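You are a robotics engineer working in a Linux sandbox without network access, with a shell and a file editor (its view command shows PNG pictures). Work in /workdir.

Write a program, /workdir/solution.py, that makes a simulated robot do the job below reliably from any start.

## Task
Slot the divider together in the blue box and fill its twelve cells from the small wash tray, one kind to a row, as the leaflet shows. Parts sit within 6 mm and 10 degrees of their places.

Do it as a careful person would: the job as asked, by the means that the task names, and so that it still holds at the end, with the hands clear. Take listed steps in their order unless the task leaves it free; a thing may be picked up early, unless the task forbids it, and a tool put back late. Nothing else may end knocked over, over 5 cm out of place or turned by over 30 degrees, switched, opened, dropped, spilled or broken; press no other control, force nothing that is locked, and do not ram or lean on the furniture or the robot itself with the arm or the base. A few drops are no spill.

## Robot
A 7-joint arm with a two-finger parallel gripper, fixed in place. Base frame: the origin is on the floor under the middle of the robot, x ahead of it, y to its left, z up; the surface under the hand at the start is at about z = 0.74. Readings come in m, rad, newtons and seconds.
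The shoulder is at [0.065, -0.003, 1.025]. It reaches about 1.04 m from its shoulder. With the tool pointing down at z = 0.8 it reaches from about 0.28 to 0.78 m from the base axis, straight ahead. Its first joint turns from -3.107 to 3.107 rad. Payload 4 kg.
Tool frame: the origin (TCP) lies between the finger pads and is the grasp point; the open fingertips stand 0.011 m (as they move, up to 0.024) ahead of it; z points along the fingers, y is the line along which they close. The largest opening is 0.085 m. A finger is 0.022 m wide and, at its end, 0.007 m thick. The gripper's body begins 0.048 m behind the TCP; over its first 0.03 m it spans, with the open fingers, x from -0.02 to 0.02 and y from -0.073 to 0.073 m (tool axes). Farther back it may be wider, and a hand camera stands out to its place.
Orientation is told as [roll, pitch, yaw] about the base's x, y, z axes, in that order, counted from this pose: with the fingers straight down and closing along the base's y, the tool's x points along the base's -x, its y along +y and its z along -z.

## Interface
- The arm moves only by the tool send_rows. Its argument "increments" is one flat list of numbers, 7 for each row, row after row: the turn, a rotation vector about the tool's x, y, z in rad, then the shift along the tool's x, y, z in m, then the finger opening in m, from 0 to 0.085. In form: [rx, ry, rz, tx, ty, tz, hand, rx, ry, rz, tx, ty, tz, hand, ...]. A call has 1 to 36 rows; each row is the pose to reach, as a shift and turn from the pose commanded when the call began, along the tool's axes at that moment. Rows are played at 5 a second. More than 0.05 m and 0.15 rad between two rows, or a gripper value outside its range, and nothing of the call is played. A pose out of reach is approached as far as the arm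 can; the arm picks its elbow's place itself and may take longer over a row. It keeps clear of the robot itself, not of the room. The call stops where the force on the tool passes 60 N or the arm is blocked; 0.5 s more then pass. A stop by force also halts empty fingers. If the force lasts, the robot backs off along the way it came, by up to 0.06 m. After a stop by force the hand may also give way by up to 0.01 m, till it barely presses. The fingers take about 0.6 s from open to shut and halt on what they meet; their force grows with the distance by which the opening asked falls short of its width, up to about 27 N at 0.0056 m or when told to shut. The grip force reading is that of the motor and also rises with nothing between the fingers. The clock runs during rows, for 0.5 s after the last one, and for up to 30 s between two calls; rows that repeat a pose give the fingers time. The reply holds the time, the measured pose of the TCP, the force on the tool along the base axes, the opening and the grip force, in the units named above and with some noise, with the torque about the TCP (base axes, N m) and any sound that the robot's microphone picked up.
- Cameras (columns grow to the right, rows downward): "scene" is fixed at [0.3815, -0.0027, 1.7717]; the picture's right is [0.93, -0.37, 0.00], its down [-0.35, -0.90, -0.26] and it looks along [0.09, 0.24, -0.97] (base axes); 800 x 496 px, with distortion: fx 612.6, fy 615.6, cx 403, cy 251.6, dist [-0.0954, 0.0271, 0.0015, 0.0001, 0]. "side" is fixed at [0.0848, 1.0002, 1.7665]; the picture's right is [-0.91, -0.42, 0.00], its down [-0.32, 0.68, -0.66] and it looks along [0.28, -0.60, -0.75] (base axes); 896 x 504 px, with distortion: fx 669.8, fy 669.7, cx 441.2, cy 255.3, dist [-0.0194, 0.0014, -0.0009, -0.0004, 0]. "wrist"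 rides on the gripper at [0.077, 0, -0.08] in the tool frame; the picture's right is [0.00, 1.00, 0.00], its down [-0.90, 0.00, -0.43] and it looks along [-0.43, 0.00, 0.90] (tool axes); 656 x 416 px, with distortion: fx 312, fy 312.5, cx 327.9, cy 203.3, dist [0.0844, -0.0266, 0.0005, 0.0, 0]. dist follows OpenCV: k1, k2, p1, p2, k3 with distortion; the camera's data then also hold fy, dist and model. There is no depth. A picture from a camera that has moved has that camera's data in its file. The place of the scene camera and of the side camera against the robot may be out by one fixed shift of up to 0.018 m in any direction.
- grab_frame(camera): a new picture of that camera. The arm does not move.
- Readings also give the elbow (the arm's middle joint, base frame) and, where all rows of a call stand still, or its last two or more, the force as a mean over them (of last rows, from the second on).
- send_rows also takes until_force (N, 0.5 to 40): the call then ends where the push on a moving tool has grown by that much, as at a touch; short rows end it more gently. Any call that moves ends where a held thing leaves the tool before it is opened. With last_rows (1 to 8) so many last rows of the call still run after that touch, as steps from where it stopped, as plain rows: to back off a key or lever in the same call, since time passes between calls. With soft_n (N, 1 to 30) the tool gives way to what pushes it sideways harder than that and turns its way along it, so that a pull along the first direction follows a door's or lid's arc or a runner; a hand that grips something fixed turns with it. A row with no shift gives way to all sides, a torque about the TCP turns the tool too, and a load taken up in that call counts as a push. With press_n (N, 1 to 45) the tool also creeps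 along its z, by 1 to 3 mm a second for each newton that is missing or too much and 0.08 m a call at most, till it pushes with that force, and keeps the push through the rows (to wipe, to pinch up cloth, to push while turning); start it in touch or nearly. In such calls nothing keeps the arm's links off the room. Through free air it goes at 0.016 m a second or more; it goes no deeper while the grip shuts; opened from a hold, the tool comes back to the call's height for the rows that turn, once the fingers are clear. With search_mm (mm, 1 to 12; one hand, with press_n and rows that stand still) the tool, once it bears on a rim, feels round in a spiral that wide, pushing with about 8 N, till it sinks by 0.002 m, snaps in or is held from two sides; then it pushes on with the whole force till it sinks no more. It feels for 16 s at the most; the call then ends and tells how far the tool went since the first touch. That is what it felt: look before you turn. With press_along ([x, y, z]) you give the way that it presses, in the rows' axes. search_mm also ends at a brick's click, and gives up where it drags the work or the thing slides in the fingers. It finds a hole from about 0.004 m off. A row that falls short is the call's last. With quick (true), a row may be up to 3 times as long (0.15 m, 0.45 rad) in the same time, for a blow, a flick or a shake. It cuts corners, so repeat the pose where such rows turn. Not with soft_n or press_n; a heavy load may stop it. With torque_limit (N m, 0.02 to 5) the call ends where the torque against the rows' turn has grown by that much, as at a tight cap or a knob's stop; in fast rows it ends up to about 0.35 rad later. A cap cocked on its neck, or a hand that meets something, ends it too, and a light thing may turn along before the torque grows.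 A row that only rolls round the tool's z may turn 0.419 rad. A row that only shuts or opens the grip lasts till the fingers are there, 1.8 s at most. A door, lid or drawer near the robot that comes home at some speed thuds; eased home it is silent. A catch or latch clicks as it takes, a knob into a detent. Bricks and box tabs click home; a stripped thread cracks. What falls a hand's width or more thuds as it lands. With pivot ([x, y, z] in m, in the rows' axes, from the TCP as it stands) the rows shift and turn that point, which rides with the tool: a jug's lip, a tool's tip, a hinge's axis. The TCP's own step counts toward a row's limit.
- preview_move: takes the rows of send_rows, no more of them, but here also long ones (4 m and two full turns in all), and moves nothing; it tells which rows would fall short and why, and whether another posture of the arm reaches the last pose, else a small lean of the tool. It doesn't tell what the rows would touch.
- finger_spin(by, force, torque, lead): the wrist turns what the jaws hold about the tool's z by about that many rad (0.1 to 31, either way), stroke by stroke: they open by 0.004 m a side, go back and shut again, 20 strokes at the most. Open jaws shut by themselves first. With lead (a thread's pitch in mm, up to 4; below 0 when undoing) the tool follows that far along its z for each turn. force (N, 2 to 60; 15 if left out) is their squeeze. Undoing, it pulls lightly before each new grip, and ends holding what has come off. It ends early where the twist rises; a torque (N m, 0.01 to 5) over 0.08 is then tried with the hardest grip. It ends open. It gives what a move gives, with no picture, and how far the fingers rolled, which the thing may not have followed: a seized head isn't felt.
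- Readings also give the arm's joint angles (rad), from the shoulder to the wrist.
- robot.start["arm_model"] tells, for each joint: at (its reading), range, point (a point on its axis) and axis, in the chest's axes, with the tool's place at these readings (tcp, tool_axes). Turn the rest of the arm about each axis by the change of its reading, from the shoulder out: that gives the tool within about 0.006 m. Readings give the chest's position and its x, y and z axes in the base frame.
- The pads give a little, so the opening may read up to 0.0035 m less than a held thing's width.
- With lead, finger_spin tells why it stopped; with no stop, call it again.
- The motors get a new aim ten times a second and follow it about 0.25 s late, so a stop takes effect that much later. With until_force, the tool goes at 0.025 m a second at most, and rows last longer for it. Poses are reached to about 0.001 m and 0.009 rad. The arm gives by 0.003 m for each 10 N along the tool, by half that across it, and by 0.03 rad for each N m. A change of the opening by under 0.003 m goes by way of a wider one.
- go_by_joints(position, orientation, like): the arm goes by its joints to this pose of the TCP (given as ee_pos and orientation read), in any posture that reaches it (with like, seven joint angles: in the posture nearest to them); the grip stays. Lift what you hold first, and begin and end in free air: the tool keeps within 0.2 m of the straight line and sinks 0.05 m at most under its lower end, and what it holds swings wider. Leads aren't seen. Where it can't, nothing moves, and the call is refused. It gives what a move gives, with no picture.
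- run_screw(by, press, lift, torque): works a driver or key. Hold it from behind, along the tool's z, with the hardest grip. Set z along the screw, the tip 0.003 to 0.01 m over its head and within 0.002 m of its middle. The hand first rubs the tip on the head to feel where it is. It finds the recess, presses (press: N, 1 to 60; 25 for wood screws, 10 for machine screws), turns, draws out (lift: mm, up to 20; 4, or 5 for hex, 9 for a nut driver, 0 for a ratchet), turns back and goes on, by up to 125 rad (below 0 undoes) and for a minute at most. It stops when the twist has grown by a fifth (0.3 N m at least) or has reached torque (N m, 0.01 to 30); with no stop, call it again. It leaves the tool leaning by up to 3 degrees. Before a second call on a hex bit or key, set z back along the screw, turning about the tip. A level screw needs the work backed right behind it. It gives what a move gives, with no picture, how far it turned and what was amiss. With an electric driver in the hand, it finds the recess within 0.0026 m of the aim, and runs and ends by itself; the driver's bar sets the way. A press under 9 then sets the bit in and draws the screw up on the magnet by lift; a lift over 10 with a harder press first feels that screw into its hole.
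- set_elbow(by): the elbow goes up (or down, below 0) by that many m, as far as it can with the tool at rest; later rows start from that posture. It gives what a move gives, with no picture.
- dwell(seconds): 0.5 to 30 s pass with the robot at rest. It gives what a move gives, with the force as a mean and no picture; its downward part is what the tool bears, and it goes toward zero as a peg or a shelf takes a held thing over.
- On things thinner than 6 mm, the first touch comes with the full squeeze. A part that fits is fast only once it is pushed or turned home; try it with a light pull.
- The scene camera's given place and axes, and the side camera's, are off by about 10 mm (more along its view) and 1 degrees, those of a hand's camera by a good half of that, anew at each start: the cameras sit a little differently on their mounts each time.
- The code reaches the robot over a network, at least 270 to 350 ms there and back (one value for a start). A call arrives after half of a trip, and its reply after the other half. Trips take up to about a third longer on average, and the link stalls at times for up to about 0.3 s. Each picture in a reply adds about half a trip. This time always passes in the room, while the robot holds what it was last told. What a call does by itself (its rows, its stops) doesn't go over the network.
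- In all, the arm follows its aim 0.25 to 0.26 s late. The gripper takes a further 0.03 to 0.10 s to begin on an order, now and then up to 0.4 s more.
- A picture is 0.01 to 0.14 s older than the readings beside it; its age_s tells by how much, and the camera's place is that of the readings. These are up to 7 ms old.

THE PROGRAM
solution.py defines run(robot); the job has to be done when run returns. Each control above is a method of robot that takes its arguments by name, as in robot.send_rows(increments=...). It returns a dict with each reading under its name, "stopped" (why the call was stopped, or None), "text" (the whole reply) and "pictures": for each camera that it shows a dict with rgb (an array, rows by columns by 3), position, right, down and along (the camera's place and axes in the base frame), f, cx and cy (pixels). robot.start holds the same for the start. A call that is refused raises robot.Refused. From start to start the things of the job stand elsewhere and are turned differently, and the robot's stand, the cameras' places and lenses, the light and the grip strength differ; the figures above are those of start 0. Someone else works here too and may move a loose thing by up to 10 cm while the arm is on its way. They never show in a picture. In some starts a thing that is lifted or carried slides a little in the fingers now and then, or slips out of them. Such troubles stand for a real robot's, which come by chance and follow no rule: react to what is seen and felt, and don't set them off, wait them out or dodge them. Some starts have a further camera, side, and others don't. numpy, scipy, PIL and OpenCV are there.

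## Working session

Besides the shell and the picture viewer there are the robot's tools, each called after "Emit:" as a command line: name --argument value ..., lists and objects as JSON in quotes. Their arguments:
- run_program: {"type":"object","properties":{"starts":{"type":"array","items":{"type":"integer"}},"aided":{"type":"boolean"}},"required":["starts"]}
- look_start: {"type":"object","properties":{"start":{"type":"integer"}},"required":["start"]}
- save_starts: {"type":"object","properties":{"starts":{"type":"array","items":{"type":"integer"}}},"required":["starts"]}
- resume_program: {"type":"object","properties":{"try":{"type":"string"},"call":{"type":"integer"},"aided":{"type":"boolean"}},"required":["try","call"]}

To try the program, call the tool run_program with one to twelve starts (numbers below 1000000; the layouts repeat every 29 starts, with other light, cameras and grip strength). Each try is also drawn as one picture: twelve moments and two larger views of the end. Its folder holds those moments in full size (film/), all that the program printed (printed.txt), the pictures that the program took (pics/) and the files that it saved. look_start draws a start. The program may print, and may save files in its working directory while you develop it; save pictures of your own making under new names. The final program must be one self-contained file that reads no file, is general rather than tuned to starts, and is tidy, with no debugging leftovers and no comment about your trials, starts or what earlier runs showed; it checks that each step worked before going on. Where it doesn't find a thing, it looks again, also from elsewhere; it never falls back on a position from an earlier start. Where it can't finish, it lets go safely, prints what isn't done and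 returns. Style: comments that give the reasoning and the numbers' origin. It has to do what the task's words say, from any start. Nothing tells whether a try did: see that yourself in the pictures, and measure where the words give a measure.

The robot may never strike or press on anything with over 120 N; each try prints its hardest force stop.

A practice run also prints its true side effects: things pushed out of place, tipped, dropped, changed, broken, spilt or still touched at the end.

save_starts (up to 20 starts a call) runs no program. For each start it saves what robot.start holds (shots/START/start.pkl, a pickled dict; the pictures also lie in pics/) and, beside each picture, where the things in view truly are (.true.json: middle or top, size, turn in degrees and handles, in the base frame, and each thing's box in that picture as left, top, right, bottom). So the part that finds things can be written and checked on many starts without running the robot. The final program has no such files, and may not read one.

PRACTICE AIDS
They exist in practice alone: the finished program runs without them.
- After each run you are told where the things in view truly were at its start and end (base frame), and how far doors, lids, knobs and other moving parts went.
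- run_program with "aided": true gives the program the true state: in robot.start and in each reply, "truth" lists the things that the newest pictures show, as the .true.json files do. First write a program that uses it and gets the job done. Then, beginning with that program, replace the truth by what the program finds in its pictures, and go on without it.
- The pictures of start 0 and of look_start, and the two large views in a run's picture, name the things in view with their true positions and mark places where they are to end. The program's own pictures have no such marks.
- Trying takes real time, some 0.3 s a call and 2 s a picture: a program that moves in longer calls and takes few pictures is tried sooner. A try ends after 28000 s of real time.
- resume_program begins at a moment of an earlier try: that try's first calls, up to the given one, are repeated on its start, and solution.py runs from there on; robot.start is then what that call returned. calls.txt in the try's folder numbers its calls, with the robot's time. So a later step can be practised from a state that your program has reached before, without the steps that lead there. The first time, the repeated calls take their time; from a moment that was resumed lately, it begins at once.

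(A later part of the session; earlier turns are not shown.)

```bash
cd /workdir && cat src/h_job.py
```

```text
SURVEY = [(-0.55, 0.15, -130), (-0.72, 0.04, -90), (-0.9, 0.2, -70), (-0.66, 0.2, -90), (-0.42, 0.2, -50),
          (-0.38, 0.04, -90), (-0.16, 0.02, -90), (-0.2, 0.16, -110), (-0.14, 0.36, -90), (-0.16, 0.32, -45)]


def room_solids(bench):
    return [Solid(bench.at([-1, 0.3, -0.1]), bench.R, [1.1, 0.3, 0.1]),
            Solid(bench.at([0.5, 0, 0]), bench.R, [0.5, 3, 3]),
            Solid(bench.at([0, 1.05, 0]), bench.R, [3, 0.5, 3]),
            Solid([0.04, 0.04, 0.64], np.eye(3), [0.13, 0.18, 0.1]),
            Solid([-0.055, 0.17, 1.3], np.eye(3), [0.02, 0.02, 0.6], True)]


class Job:
    def __init__(self, robot):
        self.robot, self.arm = robot, Arm(robot)
        self.fix = np.zeros(6)
        self.bench = self.box = self.clutter = self.held = None
        self.boards, self.parts, self.done = [], [], set()
        self.bumps = []
        self.random = np.random.default_rng(0)

    def things(self, *without):
        return ([thing for thing in [self.box] + self.parts if thing not in without]
                + [seat(self.box, place) for place in self.done if place not in without])

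    def planner(self, *without):
        solids, bench = room_solids(self.bench), self.bench
        if not self.boards:
            solids.append(Solid(bench.at([-1, 0.45, 0]), bench.R, [0.85, 0.13, 0.27]))
        if not self.clutter:
            solids.append(Solid(bench.at([-1, 0.275, 0]), bench.R, [1, 0.275, 0.066]))
        for thing in self.boards + (self.things(*without) if self.clutter else []):
            solids += thing.solids()
        if without:
            solids += self.bumps + [self.clutter.rims] * bool(without[0].lean > 25 * DEG)
        return Planner(bench, solids, self.clutter)

    def picture(self, tag=None):
        reply = self.robot.grab_frame(camera="wrist")
        record(self, reply, tag)  #DBG
        return HandView(reply["pictures"]["wrist"], self.fix, self.arm.width)

    def screen(self, views, without):
        solids = [solid for thing in self.things(without) for solid in thing.solids()]
        for view in views:
            view.screens = solids

    def route_to(self, pose, opening=None):
        return self.planner().route(self.arm.aim, pose, max(self.arm.width, opening or 0), self.held)

    def follow(self, path, opening=None):
        try:
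            self.arm.move(path, opening)
        finally:
            self.check_hold()
        self.arm.tidy_elbow()

    def travel(self, pose, opening=None):
        self.follow(self.route_to(pose, opening), opening)

    def look(self, wishes, tag=None):
        views = []
        for wish in wishes:
            try:
                path = self.route_to(self.planner().viewpoint(*wish, self.arm.width, self.held))
            except Trouble as trouble:
                say('   no look:', trouble)  #DBG
                continue
            self.follow(path)
            views.append(self.picture(tag))
        return views

    def look_round(self, target, distances, tag=None):
        yaws = np.arctan2(target[1], target[0]) + np.array([80, 180, 280]) * DEG
        return self.look([(target, distance, unit(0.45 * heading(yaw) - UP), yaw)
                          for distance, yaw in zip(distances, yaws)], tag)

    def begin(self):
        corner, yaw, _ = find_bench([View(self.robot.start["pictures"]["scene"])])
        self.bench = Thing("bench", corner, about_z(yaw))
        x, y, z = self.bench.local(self.arm.p)
        self.arm.play(between(self.arm.aim, (self.bench.at([min(x, -0.25), y, max(z, 0.33)]), self.arm.R)), 0.01)
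        x, y, angle = SURVEY[0]
        self.arm.by_joints(*self.planner().viewpoint(self.bench.at([x, y, 0]), 0.42, -UP, yaw + angle * DEG, 0.01))

    def survey(self):
        first = self.clutter is None
        spots = SURVEY if first else SURVEY + self.random.uniform(-1, 1, np.shape(SURVEY)) * [0.04, 0.04, 30]
        self.arm.rest(0.01)
        views = self.look([(self.bench.at([x, y, 0]), 0.42, -UP, self.bench.yaw + angle * DEG) for x, y, angle in spots], 'survey')
        if first:
            self.map_room(views)
        if not any(map(self.note_box, reversed(views))) and first:
            raise Trouble("the blue box is not in sight")
        close = self.look_round(self.box.at(0.03 * UP), (0.22, 0.2, 0.28), 'box') if first else self.box_views()
        if first:
            self.set_camera_right(views + close)
            self.map_room(views)
        self.box = refine(self.box, close, freedom(0.005, 0, 0.05), (6, 3))
        say('box', self.box.p * 1e3, self.box.yaw / DEG, 'fix', self.fix * 1e3, np.array([agreement(self.box, [v]) for v in close]))  #DBG
        if min(agreement(self.box, [view]) for view in close) < 0.6:
            raise Trouble("the pictures of the box disagree")

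        self.parts = []
        self.review(close)
        self.screen(views + close, None)
        vacant = [seat(self.box, place) for place in PLACES if place not in self.done]
        for part in find_parts(self.bench, views + close, self.boards, self.box, self.things()[1:], vacant):
            places = [place for place in PLACES if sits_at(part, seat(self.box, place))]
            self.done.update(places)
            if not places:
                self.parts.append(part)
        self.clutter = Clutter(self.bench, views + close, self.things())
        say('SURVEY done', len(self.done), 'parts', dict(collections.Counter(p.kind for p in self.parts)), [(p.kind, round(p.lean / DEG)) for p in self.parts if p.lean > .05])  #DBG

    def review(self, views):
        filling = any(place[0] in PROFILES for place in self.done)
        amiss = {place for place in self.done if (place[0] in PROFILES) == filling and not self.is_seated(place, views)}
        self.done -= amiss
        return not amiss

    def box_views(self):
        return [self.track_box(tool_axes(self.bench.yaw + swing * DEG)) for swing in (-160, -90, -20)]

    def check_box(self):
        if not self.review(self.box_views()):
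            raise Trouble("a part does not sit as it should")
        return True

    def set_camera_right(self, views):
        spots = [(view, spot) for view in views for spot in [spot_box(view)] if spot is not None]
        self.note_box(spots[-1][0])
        steady = [view for view, spot in spots if np.linalg.norm(spot[:2] - self.box.p[:2]) < 0.045]
        box, fix = calibrate(self.box, steady)
        if len(steady) < 4 or min(agreement(box, [view]) for view in steady) < 0.5:
            raise Trouble("the box was moved")
        self.box, self.fix = box, fix
        for view in views:
            view.correct(fix)

    def map_room(self, views):
        self.bench = refine(self.bench, views, freedom(0.02, 0, 0.03), (30, 12, 4))
        self.boards = find_boards(self.bench, views)

    def note_box(self, view):
        spot = spot_box(view)
        if spot is None:
            return False
        like = self.box.yaw if self.done else np.arctan2(spot[1], spot[0]) - np.pi / 2
        box = Thing("box", [*spot[:2], BENCH_Z], about_z(like + wrap(spot[2] - like, np.pi)))
        self.box = refine(box, [view], freedom(0.005, 0, 0.05), (12, 6, 3))
        return True

    def look_at(self, target, distance, R, tag=None):
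        down, along = (R @ CAMERA_AXES).T[1:]
        return self.look([(target + 0.24 * distance * down, distance, along, yaw_and_tilt(R)[0])], tag)

    def track_box(self, R):
        for _ in range(3):
            for view in self.look_at(self.box.at(BOX_HEIGHT * UP), 0.23, R, 'hover' if self.held else 'done'):
                if self.held:
                    self.measure_hold(view)
                self.screen([view], self.box)
                box = refine(self.box, [view], freedom(0.003, 0, 0.02), (7, 4, 3))
                say('   box', self.box.local(box.p) * 1e3, wrap(box.yaw - self.box.yaw) / DEG, agreement(box, [view]), against(self, box))  #DBG
                if agreement(box, [view]) > 0.75:
                    self.box = box
                    return view
            self.find_box_again()
        raise Trouble("the box cannot be made out")

    def find_box_again(self):
        for swing in (-90, -130, -50):
            R = tool_axes(self.bench.yaw + swing * DEG, [0, 0.25, 0])
            if any(map(self.note_box, self.look_at(self.box.middle, 0.42, R, 'refind'))):
                return
        raise Trouble("the box is not where it was")

    def is_seated(self, place, views):
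        goal = seat(self.box, place)
        self.screen(views, place)
        if goal.kind in STRIP_HALF:
            part = refine(goal, views, freedom(0.0005, 0, 0.005), (3,))
        else:
            part = sharpen(goal, views, freedom(0.002, 0, 0.02), (6, 4, 3))
        say('   seated?', place, goal.local(part.p) * 1e3, wrap(part.yaw - goal.yaw) / DEG, agreement(part, views), against(self, part))  #DBG
        return agreement(part, views) > 0.35 and sits_at(part, goal)

    def plan(self, part, places):
        planner = self.planner(part)
        strip, lying = part.kind in STRIP_HALF, part.lean > 25 * DEG
        seats = [goal for place in places for goal in turned_copies(seat(self.box, place), symmetry(part.kind))]
        if strip:
            choices = [top_grips(part), top_grips(part, shallow=True)] if part.lean < 45 * DEG else []
            choices += [scoop_grips(part)] if part.at(STRIP_HEIGHT * UP)[2] > BENCH_Z + 0.036 else []
        else:
            choices = [lying_grips(part, (10, 25, 38, 46, 54, 62, 70)) if lying else top_grips(part)]
        for holds in choices if strip or not lying else ():
            plan = planner.transfer(part, holds, seats)
            if plan:
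                return *plan[:2], None
        stands = planner.stands(part.kind)
        for holds in choices:
            plan = planner.transfer(part, holds, stands, [3 * np.linalg.norm(goal.p - self.box.p) for goal in stands])
            if plan:
                return plan
        if not lying:
            return None
        if strip:
            beds = planner.rim_beds(part, self.box)
            return planner.transfer(part, flat_grips(part), list(beds), list(beds.values()))
        flat = turn([97 * DEG, 0, 0]) @ about_z(np.pi / 2 - upper_side(part))
        beds = [Thing(part.kind, spot + 0.016 * UP - 0.022 * (about_z(yaw) @ flat)[:, 2], about_z(yaw) @ flat)
                for spot in planner.free_spots() for yaw in np.arange(0, 360, 30) * DEG]
        ease = [planner.ease(bed, lying_grips(bed, (46, 54, 62))) for bed in beds]
        holds = lying_grips(part, range(60, 150, 10)) + lying_grips(part, range(90, 150, 10), by_foot=True)
        return planner.transfer(part, holds, beds, ease) or planner.transfer(part, end_grips(part), beds, ease)

    def drag(self, part, pose, shift):
        self.travel(raised(pose, 0.08), 0.0)
        self.arm.creep(raised(pose, 0.008))
        if not self.arm.creep(raised(pose, -0.008), 3, 0.002):
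            pressed = raised(self.arm.aim, -0.002)
            self.arm.play([pressed])
            self.arm.creep((pressed[0] + shift, pressed[1]), 10, 0.002)
        self.arm.rise(0.08)
        part.p = part.p + shift

    def inspect(self, part):
        views = self.look_round(part.middle, (0.19, 0.19, 0.19), 'inspect')
        if len(views) < 2:
            raise Trouble(f"no good view of a {part.kind}")
        self.screen(views, part)
        explain(views, self.things(part)[1:])
        fit = sharpen(part, views, freedom(0.003, 0.003, 0.05, 0.05), (10, 6, 3))
        if agreement(fit, views) < 0.7:
            fit = max(fit, fit_fallen([part] + any_way_up([part.kind], part.middle), views), key=lambda f: agreement(f, views))
        fit = at_rest(by_notches(fit, views) if fit.kind in STRIP_HALF else fit)
        say('   inspect', fit.p, fit.lean / DEG, agreement(fit, views), overlap(fit, views)[1], against(self, fit))  #DBG
        if agreement(fit, views) < 0.4:
            raise Trouble(f"a {part.kind} is not where it was")
        part.p, part.R = fit.p, fit.R

    def locate(self, part, views):
        self.screen(views, part)
        explain(views, self.things(part)[1:])
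        if part.kind in STRIP_HALF:
            fit = fit_standing([Thing(kind, part.p, part.R) for kind in STRIP_HALF], views)
        else:
            fit = refine(part, views, freedom(0.003, 0, 0.01), (10, 5, 3))
            fit = turn_to_hex(fit, views, 10) if part.lean < 5 * DEG else fit
        say('   above', part.local(fit.p) * 1e3, wrap(fit.yaw - part.yaw) / DEG, agreement(fit, views), overlap(fit, views)[1], against(self, fit))  #DBG
        if fit.kind != part.kind or agreement(fit, views) < 0.42 or overlap(fit, views)[1] < 0.15:
            raise Trouble(f"a {part.kind} is not where it was")
        part.p, part.R = fit.p, fit.R

    def pick(self, part, held, opening):
        arm, above = self.arm, backed_off(held.closing(part, opening, [0])[0][0], lift_for(part))
        if part.kind in STRIP_HALF and part.lean < 3 * DEG:
            views = [v for swing in (-25, 25) for v in self.look_at(part.middle, 0.26, about_z(swing * DEG) @ above[1], 'strip')]
            self.locate(part, views or [self.picture('strip')])
        self.travel(above, opening)
        if part.kind in PROFILES:
            self.locate(part, [self.picture('above')])
        (pose, _), *stages = held.closing(part, opening, np.linspace(0, 1, 9))
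        arm.move(between(arm.aim, backed_off(pose, 0.04), 0.02))
        if not (arm.settle(pose) or arm.settle(pose)) and np.linalg.norm(arm.p - pose[0]) > 0.004:
            self.bumps += [Solid(arm.p + arm.R @ [0, side * (opening / 2 + 0.005), tip_ahead(opening)], arm.R, [0.008, 0.002, 0.001])
                           for side in (-1, 1)]
            arm.creep(backed_off(pose, 0.04), 12)
            raise Trouble(f"the fingers met something beside a {part.kind}")
        if held.sweep:
            arm.play(*map(list, zip(*stages)))
            pose = arm.aim
        elif held.width == STRIP_HEIGHT:
            arm.rest(held.width + 0.006)
            arm.creep(raised(pose, -0.003), 2, 0.001)
        arm.rest(0.0)
        if not 0.4 * held.width < arm.width < held.width + 0.003:
            arm.rest(opening)
            arm.creep(backed_off(pose, 0.04), 12)
            raise Trouble(f"the fingers missed a {part.kind}")
        self.parts.remove(part)
        self.bumps = []
        held.p += [1, 0, 1] * ((pose[0] - arm.p) @ arm.R)
        self.held, self.source = held, held.carried(arm.p, arm.R)
        arm.creep(backed_off(arm.aim, 0.025), 12)
        self.check_hold()
        self.follow(between(arm.aim, raised(arm.aim, lift_for(held.carried(*arm.aim))), 0.02))

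    def check_hold(self):
        if self.held and self.arm.width < 0.4 * self.held.width:
            kind, self.held = self.held.kind, None
            raise Trouble(f"a {kind} slipped from the fingers")

    def measure_hold(self, view):
        part, (p, R) = self.held.carried(*view.tool), view.tool
        if part.kind in STRIP_HALF:
            fit = refine(part, [view], np.c_[[0.001 * part.R[:, 0], 0.0003 * R[:, 1]], np.zeros((2, 3))], (7, 3))
            self.held.p = fit.seen_from(p, R).p
        fit = self.held.carried(p, R); say('   hold', (fit.middle - part.middle) @ R * 1e3, agreement(fit, [view]), against(self, part), against(self, fit))  #DBG
        view.clear *= 1 - silhouette(view, [self.held.carried(p, R)], 3)

    def lower(self, goal, entry):
        arm, pose = self.arm, hand_for(self.held, goal)
        self.travel(raised(pose, lift_for(goal)))
        force0, moment0 = arm.rest()
        arm.settle(raised(pose, entry))
        for _ in range(5):
            self.check_hold()
            if arm.creep(raised(pose, -0.007), 3, 0.002):
                return False, np.zeros(3)
            self.check_hold()
            if arm.p[2] - pose[0][2] < 0.002:
                return True, None
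            force, moment = arm.rest(sink=0.0015)
            say('   lean', (arm.p - pose[0]) @ goal.R * 1e3, (force - force0) @ goal.R, (moment - moment0) @ goal.R)  #DBG
            if (force - force0)[2] > 1.5:
                break
        lever = np.cross(UP, moment - moment0 - np.cross(self.held.carried(arm.p, arm.R).middle - arm.p, force - force0))
        return arm.p[2] - pose[0][2] < (0.012 if goal.lean < 25 * DEG else 0.007), -unit(lever + 1e-9)

    def let_go(self):
        part, self.held = self.held.carried(self.arm.p, self.arm.R), None
        self.arm.rest(self.arm.width + 0.008)
        self.arm.creep(raised(self.arm.aim, 0.02), 12)
        self.arm.rise(lift_for(part) - 0.02)
        return part

    def set_down(self, goal):
        landed, _ = self.lower(goal, 0.02)
        if not landed and goal is not self.source:
            self.bumps += goal.solids()
            raise Trouble(f"a {goal.kind} cannot be set down there")
        self.let_go()
        self.parts.append(goal)

    def put_in(self, places):
        nudge = np.zeros(3)
        for _ in range(7):
            choices = [(place, goal) for place in places
                       for goal in turned_copies(seat(self.box, place), symmetry(place[0]))]
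            cost, goal = self.planner().best_goal(self.held, [goal for _, goal in choices])
            if cost == np.inf:
                raise Trouble("the hand has no room at the box")
            place = next(place for place, other in choices if other is goal)
            before = self.box
            self.track_box(hand_for(self.held, goal)[1])
            if np.abs(self.box.corners() - before.corners()).max() > 0.008:
                continue
            goal = goal.seen_from(before.p, before.R).carried(self.box.p + nudge, self.box.R)
            home, away = self.lower(goal, 0.044 if goal.kind in STRIP_HALF else 0.03)
            if home:
                self.let_go()
                return place
            say('   BLOCKED', away @ self.box.R)  #DBG
            nudge += (0.0009 if goal.kind in STRIP_HALF else 0.0015) * away
            self.arm.rise(lift_for(self.held.carried(*self.arm.aim)))
        raise Trouble(f"a {self.held.kind} does not go in")

    def confirm(self, place):
        self.done.add(place)
        if not self.is_seated(place, [self.track_box(tool_axes(yaw_and_tilt(self.arm.R)[0]))]):
            self.check_box()

    def move_on(self, part, places):
        say('==', part.kind, part.p, round(part.lean / DEG))  #DBG
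        if part.lean > 0.1 * DEG:
            self.inspect(part)
        plan = self.plan(part, places)
        if not plan:
            return False
        held, opening, goal = plan
        say('   plan pitch', round(np.arctan2(held.R[0, 2], -held.R[2, 2]) / DEG), opening, 'via', goal and (self.bench.local(goal.p), round(goal.lean / DEG)))  #DBG
        self.pick(part, held, opening)
        if goal:
            self.set_down(goal)
        else:
            self.confirm(self.put_in(places))
        return True

    def step(self, kind):
        places = [place for place in PLACES if place[0] == kind and place not in self.done]
        strays = [part for part in self.parts if (abs(self.box.local(part.middle)[:2]) < BOX_HALF + 0.005).all()]
        parts = sorted(strays or [part for part in self.parts if part.kind == kind], key=urgency)
        if any(self.move_on(part, places if part.kind == kind else []) for part in parts):
            return
        if not any(self.make_room(part) for part in parts):
            raise Trouble(f"no {kind} can be taken")

    def make_room(self, part):
        way_out = part.lean > 25 * DEG and self.planner(part).way_out(part)
        if way_out:
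            say('   DRAG', way_out[1] @ self.bench.R * 1e3)  #DBG
            self.drag(part, *way_out)
            return True
        near = [other for other in self.parts if other is not part and np.linalg.norm(other.middle - part.middle) < 0.09]
        return any(self.move_on(other, []) for other in near)

    def make_safe(self):
        self.arm.rest()
        with contextlib.suppress(Trouble):
            self.check_hold()
        lowest = self.held.carried(*self.arm.aim).corners()[:, 2].min() if self.held else self.arm.p[2] - 0.05
        if lowest < CARRY_Z:
            self.arm.rise(CARRY_Z - lowest)
        if self.held:
            self.set_down(self.source)

    def work(self):
        self.begin()
        kinds = list(dict.fromkeys(place[0] for place in PLACES))
        surveyed, most_done, effort = False, 0, 0
        while True:
            left = [place[0] for place in PLACES if place[0] in kinds and place not in self.done]
            try:
                if not surveyed:
                    self.make_safe()
                    self.survey()
                    surveyed = True
                elif left:
                    self.step(left[0])
                elif self.check_box():
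                    final(self)  #DBG
                    return
            except (Trouble, self.robot.Refused) as trouble:
                print(f"{trouble}; looking again")
                say('TROUBLE', trouble)  #DBG
                surveyed = False
            effort = 0 if len(self.done) > most_done else effort + 1
            most_done = max(most_done, len(self.done))
            if effort > 16:
                if not left or left[0] in STRIP_HALF:
                    return
                kinds.remove(left[0])
                effort = 0


def urgency(part):
    return (part.lean > 5 * DEG) != (part.kind in STRIP_HALF), np.linalg.norm(part.p - SHOULDER)


def sits_at(part, goal):
    return (part.kind == goal.kind and np.linalg.norm(part.middle - goal.middle) < 0.0055 and part.lean < 8 * DEG
            and abs(wrap(part.yaw - goal.yaw, symmetry(part.kind))) < 7.5 * DEG)


def run(robot):
    job = Job(robot)
    job.work()
    with contextlib.suppress(Trouble, robot.Refused):
        job.make_safe()
    missing = collections.Counter(place[0] for place in PLACES if place not in job.done)
    if missing:
        say('NOT DONE', dict(missing))  #DBG
        print("Not in place:", ", ".join(f"{count} x {kind}" for kind, count in missing.items()))
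```

```bash
cd /workdir && cat src/d_edges.py src/e_things.py src/x_debug.py src/x_drop.py
```

```text
BOX_HALF = np.array([0.0855, 0.0645])
BOX_HEIGHT = 0.046


def ramp(values, low, high):
    return np.clip((values - low) / (high - low), 0, 1)


def sample(image, pixels):
    flat = np.asarray(pixels, np.float32).reshape(len(pixels), -1, 2)
    values = cv2.remap(image, flat, None, cv2.INTER_LINEAR, borderMode=cv2.BORDER_CONSTANT)
    return values.reshape(np.shape(pixels)[:-1] + image.shape[2:])


def fill_hull(image, pixels, value):
    hull = cv2.convexHull(np.round(np.reshape(pixels, (-1, 2)) * 16).astype(np.int32))
    cv2.fillConvexPoly(image, hull, value, cv2.LINE_8, 4)


CAMERA_AXES = np.array([[0.0, -0.9028, -0.4301], [1.0, 0.0, 0.0], [0.0, -0.4301, 0.9028]])


class HandView(View):
    def __init__(self, picture, fix, opening):
        super().__init__(picture, fix)
        self.tints, self.screens = {}, []
        R = self.R0 @ CAMERA_AXES.T
        self.tool = (self.p0 - R @ CAMERA_AT, R)
        hand = np.zeros((self.height, self.width), np.uint8)
        for finger in self.project(finger_points(opening) @ R.T + self.tool[0]).reshape(2, 8, -1, 2):
            for k in range(finger.shape[1] - 1):
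                fill_hull(hand, finger[:, k:k + 2], 1)
        self.clear = 1 - cv2.dilate(hand, np.ones((7, 7))).astype(np.float32)

        a, b = (cv2.GaussianBlur(c, (0, 0), 0.7) for c in chroma(self))
        bright = self.rgb.mean(2, dtype=np.float32)
        bench = is_bench(a, b)
        if bench.mean() > 0.03:
            a, b = a - np.median(a[bench]) - 0.27, b - np.median(b[bench])
            bright /= np.median(bright[bench])
        self.red = ramp(a + 0.3 * b, 0.15, 0.4) * ramp(a, 0.15, 0.3)
        self.green = ramp(-a, 0.45, 0.65) * ramp(-b, 0.03, 0.12)
        self.part = np.maximum.reduce([ramp(-b, 0.12, 0.3), self.red, self.green])
        self.brass = self.part - np.maximum(self.red, self.green)
        self.bench = (is_bench(a - 0.06, b) & (bright > 0.35)).astype(np.float32)
        self.white = ramp(bright, 1.1, 1.25) * (1 - self.bench)


def find_edges(view, inside, pixels, normal, reach, least=4.0):
    steps = np.arange(-reach - 3, reach + 3.1, 0.5)
    grid = pixels[:, None] + steps[:, None] * normal[:, None]
    fall = -2 * ndimage.gaussian_filter1d(sample(inside, grid), 2.0, axis=1, order=1, mode="nearest")
    clear = ndimage.minimum_filter1d(sample(view.clear, grid), 9, axis=1) > 0.99
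    rows, best = np.arange(len(pixels)), fall[:, 6:-6].argmax(1) + 6
    before, peak, after = (fall[rows, best + k] for k in (-1, 0, 1))
    offset = steps[best] + 0.25 * (after - before) / np.maximum(2 * peak - before - after, 1e-6)
    found = (peak > least) & (peak >= np.maximum(before, after)) & clear[rows, best] & clear[:, len(steps) // 2]
    return found, pixels + offset[:, None] * normal


def blueness(view):
    a, b = chroma(view)
    return np.clip(b, 0.0, 0.6) + np.clip(-a - 0.3, 0, 0.4) * (b > 0)


def spot_box(view):
    mask = cv2.morphologyEx((blueness(view) * view.clear > 0.4).astype(np.uint8), cv2.MORPH_OPEN, np.ones((2, 2)))
    mask = cv2.morphologyEx(mask, cv2.MORPH_CLOSE, np.ones((15, 15)))
    found = []
    for contour in cv2.findContours(mask, cv2.RETR_EXTERNAL, cv2.CHAIN_APPROX_NONE)[0]:
        if len(contour) > 100:
            flat = view.on_level(cv2.convexHull(contour)[:, 0], BENCH_Z + BOX_HEIGHT)[:, :2].astype(np.float32)
            centre, size, angle = cv2.minAreaRect(flat)
            misfit = np.abs(np.sort(size)[::-1] - 2 * BOX_HALF - 0.004).max()
            if misfit < 0.018 and cv2.contourArea(flat) > 0.85 * size[0] * size[1]:
                found.append((misfit, [*centre, (angle + 90 * (size[0] < size[1])) * DEG]))
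    return np.array(min(found)[1]) if found else None


TINTS = {"blue": (-0.5, -0.5, 1.0), "brass": (0.8, 0.2, -1.0), "red": (1.0, -1.0, 0.0),
         "green": (-1.0, 1.0, 0.0), "white": (1.0, -0.5, 0.0), "dark": (-0.4, -0.4, 0.0)}


def tint(view, colour):
    if colour not in view.tints:
        view.tints[colour] = view.rgb.astype(np.float32) @ np.array(TINTS[colour], np.float32)
    return view.tints[colour]


def prism(radius, low, high, sides=24):
    angles = (np.arange(sides) + 0.5) * 2 * np.pi / sides
    return np.array([[radius * np.cos(a), radius * np.sin(a), z] for z in (low, high) for a in angles])


def block(half_x, half_y, low, high):
    return np.array(list(itertools.product((-half_x, half_x), (-half_y, half_y), (low, high))))


HEX_RADIUS = 0.0173
PROFILES = {
    "hose tail": [(0.012, 0.001, 0.014, "brass"), (HEX_RADIUS, 0.014, 0.024, "brass"), (0.008, 0.024, 0.060, "brass")],
    "red nipple": [(0.012, 0.001, 0.014, "brass"), (HEX_RADIUS, 0.014, 0.024, "brass"), (0.0095, 0.024, 0.04, "brass"), (0.0115, 0.04, 0.058, "red")],
    "green coupling": [(0.012, 0.001, 0.014, "brass"), (HEX_RADIUS, 0.014, 0.024, "brass"), (0.0105, 0.024, 0.049, "brass"), (0.0107, 0.052, 0.055, "green")]}
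STRIP_HALF = {"long strip": 0.0815, "short strip": 0.0605}
STRIP_HEIGHT, STRIP_THICK = 0.038, 0.003
SHAPES = {kind: [(prism(r, low, high, 6 if r == HEX_RADIUS else 24), colour) for r, low, high, colour in profile]
          for kind, profile in PROFILES.items()}
SHAPES.update({kind: [(np.vstack([block(half, STRIP_THICK / 2, 0.002, STRIP_HEIGHT - 0.002),
                                  block(half - 0.002, STRIP_THICK / 2, 0, STRIP_HEIGHT)]), "brass")]
               for kind, half in STRIP_HALF.items()})
SHAPES["box"] = [(block(*BOX_HALF, 0.002, BOX_HEIGHT), "blue")]
BORES = {"hose tail": [(prism(0.005, 0.0599, 0.06), "dark")]}
BOARD_HALF, BOARD_HEIGHT = 0.21, 0.297
BORDERS = {"bench": ([(0, 0.5, 0), (0, 0, 0), (-1.2, 0, 0)], "green"),
           "board": ([(BOARD_HALF, 0, 0.2), (BOARD_HALF, 0, 0), (-BOARD_HALF, 0, 0), (-BOARD_HALF, 0, 0.2)], "white")}


class Thing:
    def __init__(self, kind, p, R):
        self.kind, self.p, self.R = kind, np.array(p, float), R

    def at(self, local):
        return np.asarray(local) @ self.R.T + self.p

    def local(self, points):
        return (points - self.p) @ self.R

    def moved(self, x):
        middle = self.middle
        return Thing(self.kind, middle + x[:3] + turn(x[3:6]) @ (self.p - middle), turn(x[3:6]) @ self.R)

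    def carried(self, p, R):
        return Thing(self.kind, p + R @ self.p, R @ self.R)

    def seen_from(self, p, R):
        return Thing(self.kind, (self.p - p) @ R, R.T @ self.R)

    def corners(self):
        return self.at(np.vstack([corners for corners, _ in SHAPES[self.kind]]))

    def points(self):
        corners = self.corners()
        if self.kind in STRIP_HALF:
            return np.linspace(corners[:4], corners[4:8], 25).reshape(-1, 3)
        return corners

    def solids(self):
        if self.kind in PROFILES:
            return [Solid(self.at([0, 0, (low + high) / 2]), self.R, [r, r, (high - low) / 2], True)
                    for r, low, high, _ in PROFILES[self.kind]]
        if self.kind in STRIP_HALF:
            half = [STRIP_HALF[self.kind], STRIP_THICK / 2, STRIP_HEIGHT / 2]
            return [Solid(self.at([0, 0, half[2]]), self.R, half)]
        if self.kind == "board":
            return [Solid(self.at([0, 0.03, 0.1]), self.R, [BOARD_HALF, 0.03, BOARD_HEIGHT - 0.1])]
        (x, y), z, wall = BOX_HALF, BOX_HEIGHT / 2, 0.0015
        return ([Solid(self.at([side * (x - wall), 0, z]), self.R, [wall, y, z]) for side in (-1, 1)]
                + [Solid(self.at([0, side * (y - wall), z]), self.R, [x, wall, z]) for side in (-1, 1)])

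    @property
    def middle(self):
        return self.at([0, 0, 0.022])

    @property
    def yaw(self):
        return np.arctan2(self.R[1, 0], self.R[0, 0])

    @property
    def lean(self):
        return np.arccos(np.clip(self.R[2, 2], -1, 1))


def hull_sides(pixels):
    order = cv2.convexHull(pixels.astype(np.float32), returnPoints=False)[:, 0]
    side = np.roll(pixels[order], -1, axis=0) - pixels[order]
    return order, np.linalg.norm(side, axis=1), unit(np.c_[side[:, 1], -side[:, 0]] + 1e-12)


def screened(view, points, solids):
    sight = points + np.arange(0.002, 0.06, 0.002)[:, None, None] * unit(view.p - points)
    hidden = np.zeros(len(points), bool)
    for solid in near_to(solids, sight.reshape(-1, 3), 0):
        hidden |= (solid.distance(sight) < 0).any(0)
    return hidden


def border(view, thing):
    corners, colour = BORDERS[thing.kind]
    sides = np.linspace(corners[:-1], corners[1:], 121)
    points, onward = sides[:-1].reshape(-1, 3), sides[1:].reshape(-1, 3)
    pixels = view.project(thing.at(points))
    along = unit(view.project(thing.at(onward)) - pixels + 1e-9)
    return points, pixels, np.c_[along[:, 1], -along[:, 0]], colour


def outline(view, thing, fine=True):
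    if thing.kind in BORDERS:
        yield border(view, thing)
        return
    pieces = []
    for corners, colour in SHAPES[thing.kind] + BORES.get(thing.kind, []):
        pixels = view.project(thing.at(corners))
        order, length, normal = hull_sides(pixels)
        depth = np.linalg.norm(thing.at(corners.mean(0)) - view.p)
        pieces.append((corners[order], pixels[order], length, normal, colour, depth))
    for piece in pieces:
        corners, _, length, normal, colour, depth = piece
        run = np.r_[0, np.cumsum(length)]
        where = np.interp(np.arange(0, run[-1], max(2.5, run[-1] / 300)), run, np.arange(len(run)))
        side, share = where.astype(int), (where % 1)[:, None]
        points = corners[side] * (1 - share) + np.roll(corners, -1, axis=0)[side] * share
        pixels = view.project(thing.at(points))
        free = points[:, 2] > (BOX_HEIGHT - 1e-4 if fine and thing.kind == "box" else -1)
        for other in pieces:
            if other is not piece and (colour == "brass" or other[5] < depth):
                free &= np.einsum("nkc,kc->nk", pixels[:, None] - other[1], other[3]).max(1) > 1.5
        if view.screens:
            free &= ~screened(view, thing.at(points), view.screens)
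        if free.any():
            yield points[free], pixels[free], normal[side][free], colour


def match_outline(view, thing, reach):
    matches = []
    for points, pixels, normal, colour in outline(view, thing, fine=reach < 8):
        found, edge = find_edges(view, tint(view, colour), pixels, normal, reach)
        matches.append(np.c_[points, edge, normal][found])
    return np.vstack(matches) if matches else np.zeros((0, 7))


def misses(view, thing, match):
    return np.sum((view.project(thing.at(match[:, :3])) - match[:, 3:5]) * match[:, 5:], 1)


def refine(thing, views, freedom, reaches=(8, 4, 3)):
    """freedom: rows of one-sigma moves"""
    x = np.zeros(len(freedom))
    for reach in reaches:
        matches = [match_outline(view, thing.moved(x @ freedom), reach) for view in views]
        scale = reach / 6

        def residuals(x):
            trial = thing.moved(x @ freedom)
            miss = np.concatenate([misses(v, trial, m) for v, m in zip(views, matches)])
            return np.r_[scale * np.sign(miss) * np.sqrt(np.log1p((miss / scale) ** 2)), 0.5 * x]
        x = least_squares(residuals, x, ftol=1e-4, max_nfev=15).x
    return thing.moved(x @ freedom)


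def agreement(thing, views):
    good = sum(np.sum(abs(misses(v, thing, match_outline(v, thing, 3))) < 1.2) for v in views)
    seen = sum(np.sum(sample(v.clear, pixels) > 0.99) for v in views for _, pixels, _, _ in outline(v, thing))
    return good / max(seen, 20)


def freedom(shift, rise, yaw, lean=0.0):
    spread = np.array([shift, shift, rise, lean, lean, yaw])
    return np.diag(spread)[spread > 0]


def calibrate(box, views):
    x = np.zeros(9)
    free = freedom(0.01, 0, 0.01)
    for reach in (20, 10, 4, 3):
        matches = [match_outline(v.correct(x[3:] * 0.01), box.moved(x[:3] @ free), reach) for v in views]

        def residuals(x):
            trial = box.moved(x[:3] @ free)
            return np.concatenate([misses(v.correct(x[3:] * 0.01), trial, m) for v, m in zip(views, matches)])
        x = least_squares(residuals, x, loss="cauchy", f_scale=reach / 8, ftol=1e-5).x
    return box.moved(x[:3] @ free), x[3:] * 0.01


import pickle, time, traceback
np.set_printoptions(precision=2, suppress=True, linewidth=220)
_log = []; _out = []
def say(*a):
    a = [round(float(x), 3) if isinstance(x, (float, np.floating)) else x for x in a]
    print(*a, file=_out[0] if _out else None, flush=True)
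def _pack(t): return t and (t.kind, t.p.copy(), t.R.copy())
def record(job, reply, tag):
    pic = dict(reply['pictures']['wrist'])
    _log.append(dict(pictures={'wrist': pic}, tag=tag or '', reading=job.arm.reply, fix=job.fix, bench=_pack(job.bench), box=_pack(job.box), held=_pack(job.held),
                     boards=[_pack(b) for b in job.boards], parts=[_pack(p) for p in job.parts], done=set(job.done)))
    say('   pic', len(_log) - 1, tag)
def against(job, p):
    T = job.arm.reply.get('truth')
    if not T: return ''
    c = p.at([0, 0, .023 if p.kind == 'box' else .019 if 'strip' in p.kind else PROFILES[p.kind][-1][2] / 2])
    t = min((t for t in T if p.kind.split()[0] in t['name']), key=lambda t: np.linalg.norm(t['centre'] - c), default=None)
    if t is None or np.linalg.norm(t['centre'] - c) > .03: return 'T?'
    return f"T{((c - t['centre']) * 1e3).round(1)} {wrap(p.yaw - t['yaw'] * DEG, np.pi / 3 if p.kind in PROFILES else np.pi) / DEG:.1f} tilt {t['tilt']}"
def final(job):
    T = job.arm.reply.get('truth')
    if not T: return
    N = {'long divider strip':'long strip','short divider strip':'short strip','brass hose tail':'hose tail','red capped nipple':'red nipple','green collared coupling':'green coupling'}
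    b = [t for t in T if 'box' in t['name']][0]; y = job.box.yaw + wrap(b['yaw'] * DEG - job.box.yaw, np.pi)
    box = Thing('box', [*b['centre'][:2], BENCH_Z], about_z(y)); E = []
    for t in T:
        if t['name'] in N:
            g = min((seat(box, p) for p in PLACES if p[0] == N[t['name']]), key=lambda g: np.linalg.norm(g.p[:2] - t['centre'][:2]))
            E.append([np.linalg.norm(g.p - [*t['centre'][:2], t['foot_top_z'][0]]) * 1e3, abs(wrap(g.yaw - t['yaw'] * DEG, symmetry(g.kind))) / DEG, t['tilt']])
    say('FINAL', len(E), 'worst mm/yaw/tilt', np.max(E, 0))
_run = run
def run(robot):
    _out[:] = [open('out.txt', 'w')]; _log.clear(); t0 = time.process_time()
    try: _run(robot)
    except Exception: say('CRASH', traceback.format_exc()); raise
    finally:
        say('cpu', time.process_time() - t0)
        pickle.dump(dict(log=_log, start=robot.start), open('log.pkl', 'wb'))

DROPS = dict(KINDS)
def _run(robot):
    rng = np.random.default_rng(int(abs(robot.start['pictures']['scene']['f']) * 1000) + SEED)
    job = Job(robot); budget = dict(DROPS); pick0, track0 = job.pick, job.track_box
    state = dict(at=None, n=-1)
    def drop(where):
        say('DROP', job.held.kind, where); state['at'] = None
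        w = job.arm.width
        if rng.random() < .5: job.arm.play([job.arm.aim] * 3, w + .004)
        else: job.arm.play(between(job.arm.aim, (job.arm.aim[0] + [*rng.uniform(-.04, .04, 2), .02], job.arm.aim[1]), .015), w + .004)
        job.arm.rest(0.0); job.check_hold()
    def pick(part, held, opening):
        pick0(part, held, opening)
        key = 'strip' if part.kind in STRIP_HALF else 'fit'
        if len(job.done) > state['n'] and part.lean < .1:
            state['n'] = len(job.done)
            if rng.random() < budget.get(key, 0):
                state['at'] = rng.choice(WHERE)
                if state['at'] == 'lift': drop('lift')
                if state['at'] == 'way':
                    t = rng.uniform(.2, .8); p, R = job.arm.aim; q = p + t * (job.box.p - p) * [1, 1, 0] + .03 * UP
                    with contextlib.suppress(Trouble): job.travel((q, R))
                    drop('way')
    lower0 = job.lower
    def lower(goal, entry):
        if state['at'] == 'box':
            p, R = raised(hand_for(job.held, goal), lift_for(goal))
            job.travel((p + [*rng.uniform(-.02, .02, 2), .01], R)); drop('box')
        return lower0(goal, entry)
    step0 = job.step
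    class Stop(Exception): pass
    def step(kind):
        if kind in PROFILES and 'fit' not in DROPS: raise Stop
        step0(kind)
    job.pick, job.lower, job.step = pick, lower, step
    survey0 = job.survey; cnt = collections.Counter()
    def survey():
        cnt[len(job.done)] += 1
        if cnt[len(job.done)] > 4: raise Stop
        survey0()
    job.survey = survey
    with contextlib.suppress(Stop): job.work()
    say('RESULT', len(job.done))
print = (lambda P: lambda *a, **k: P(*a, **k) if k.get('file') else None)(print)
```

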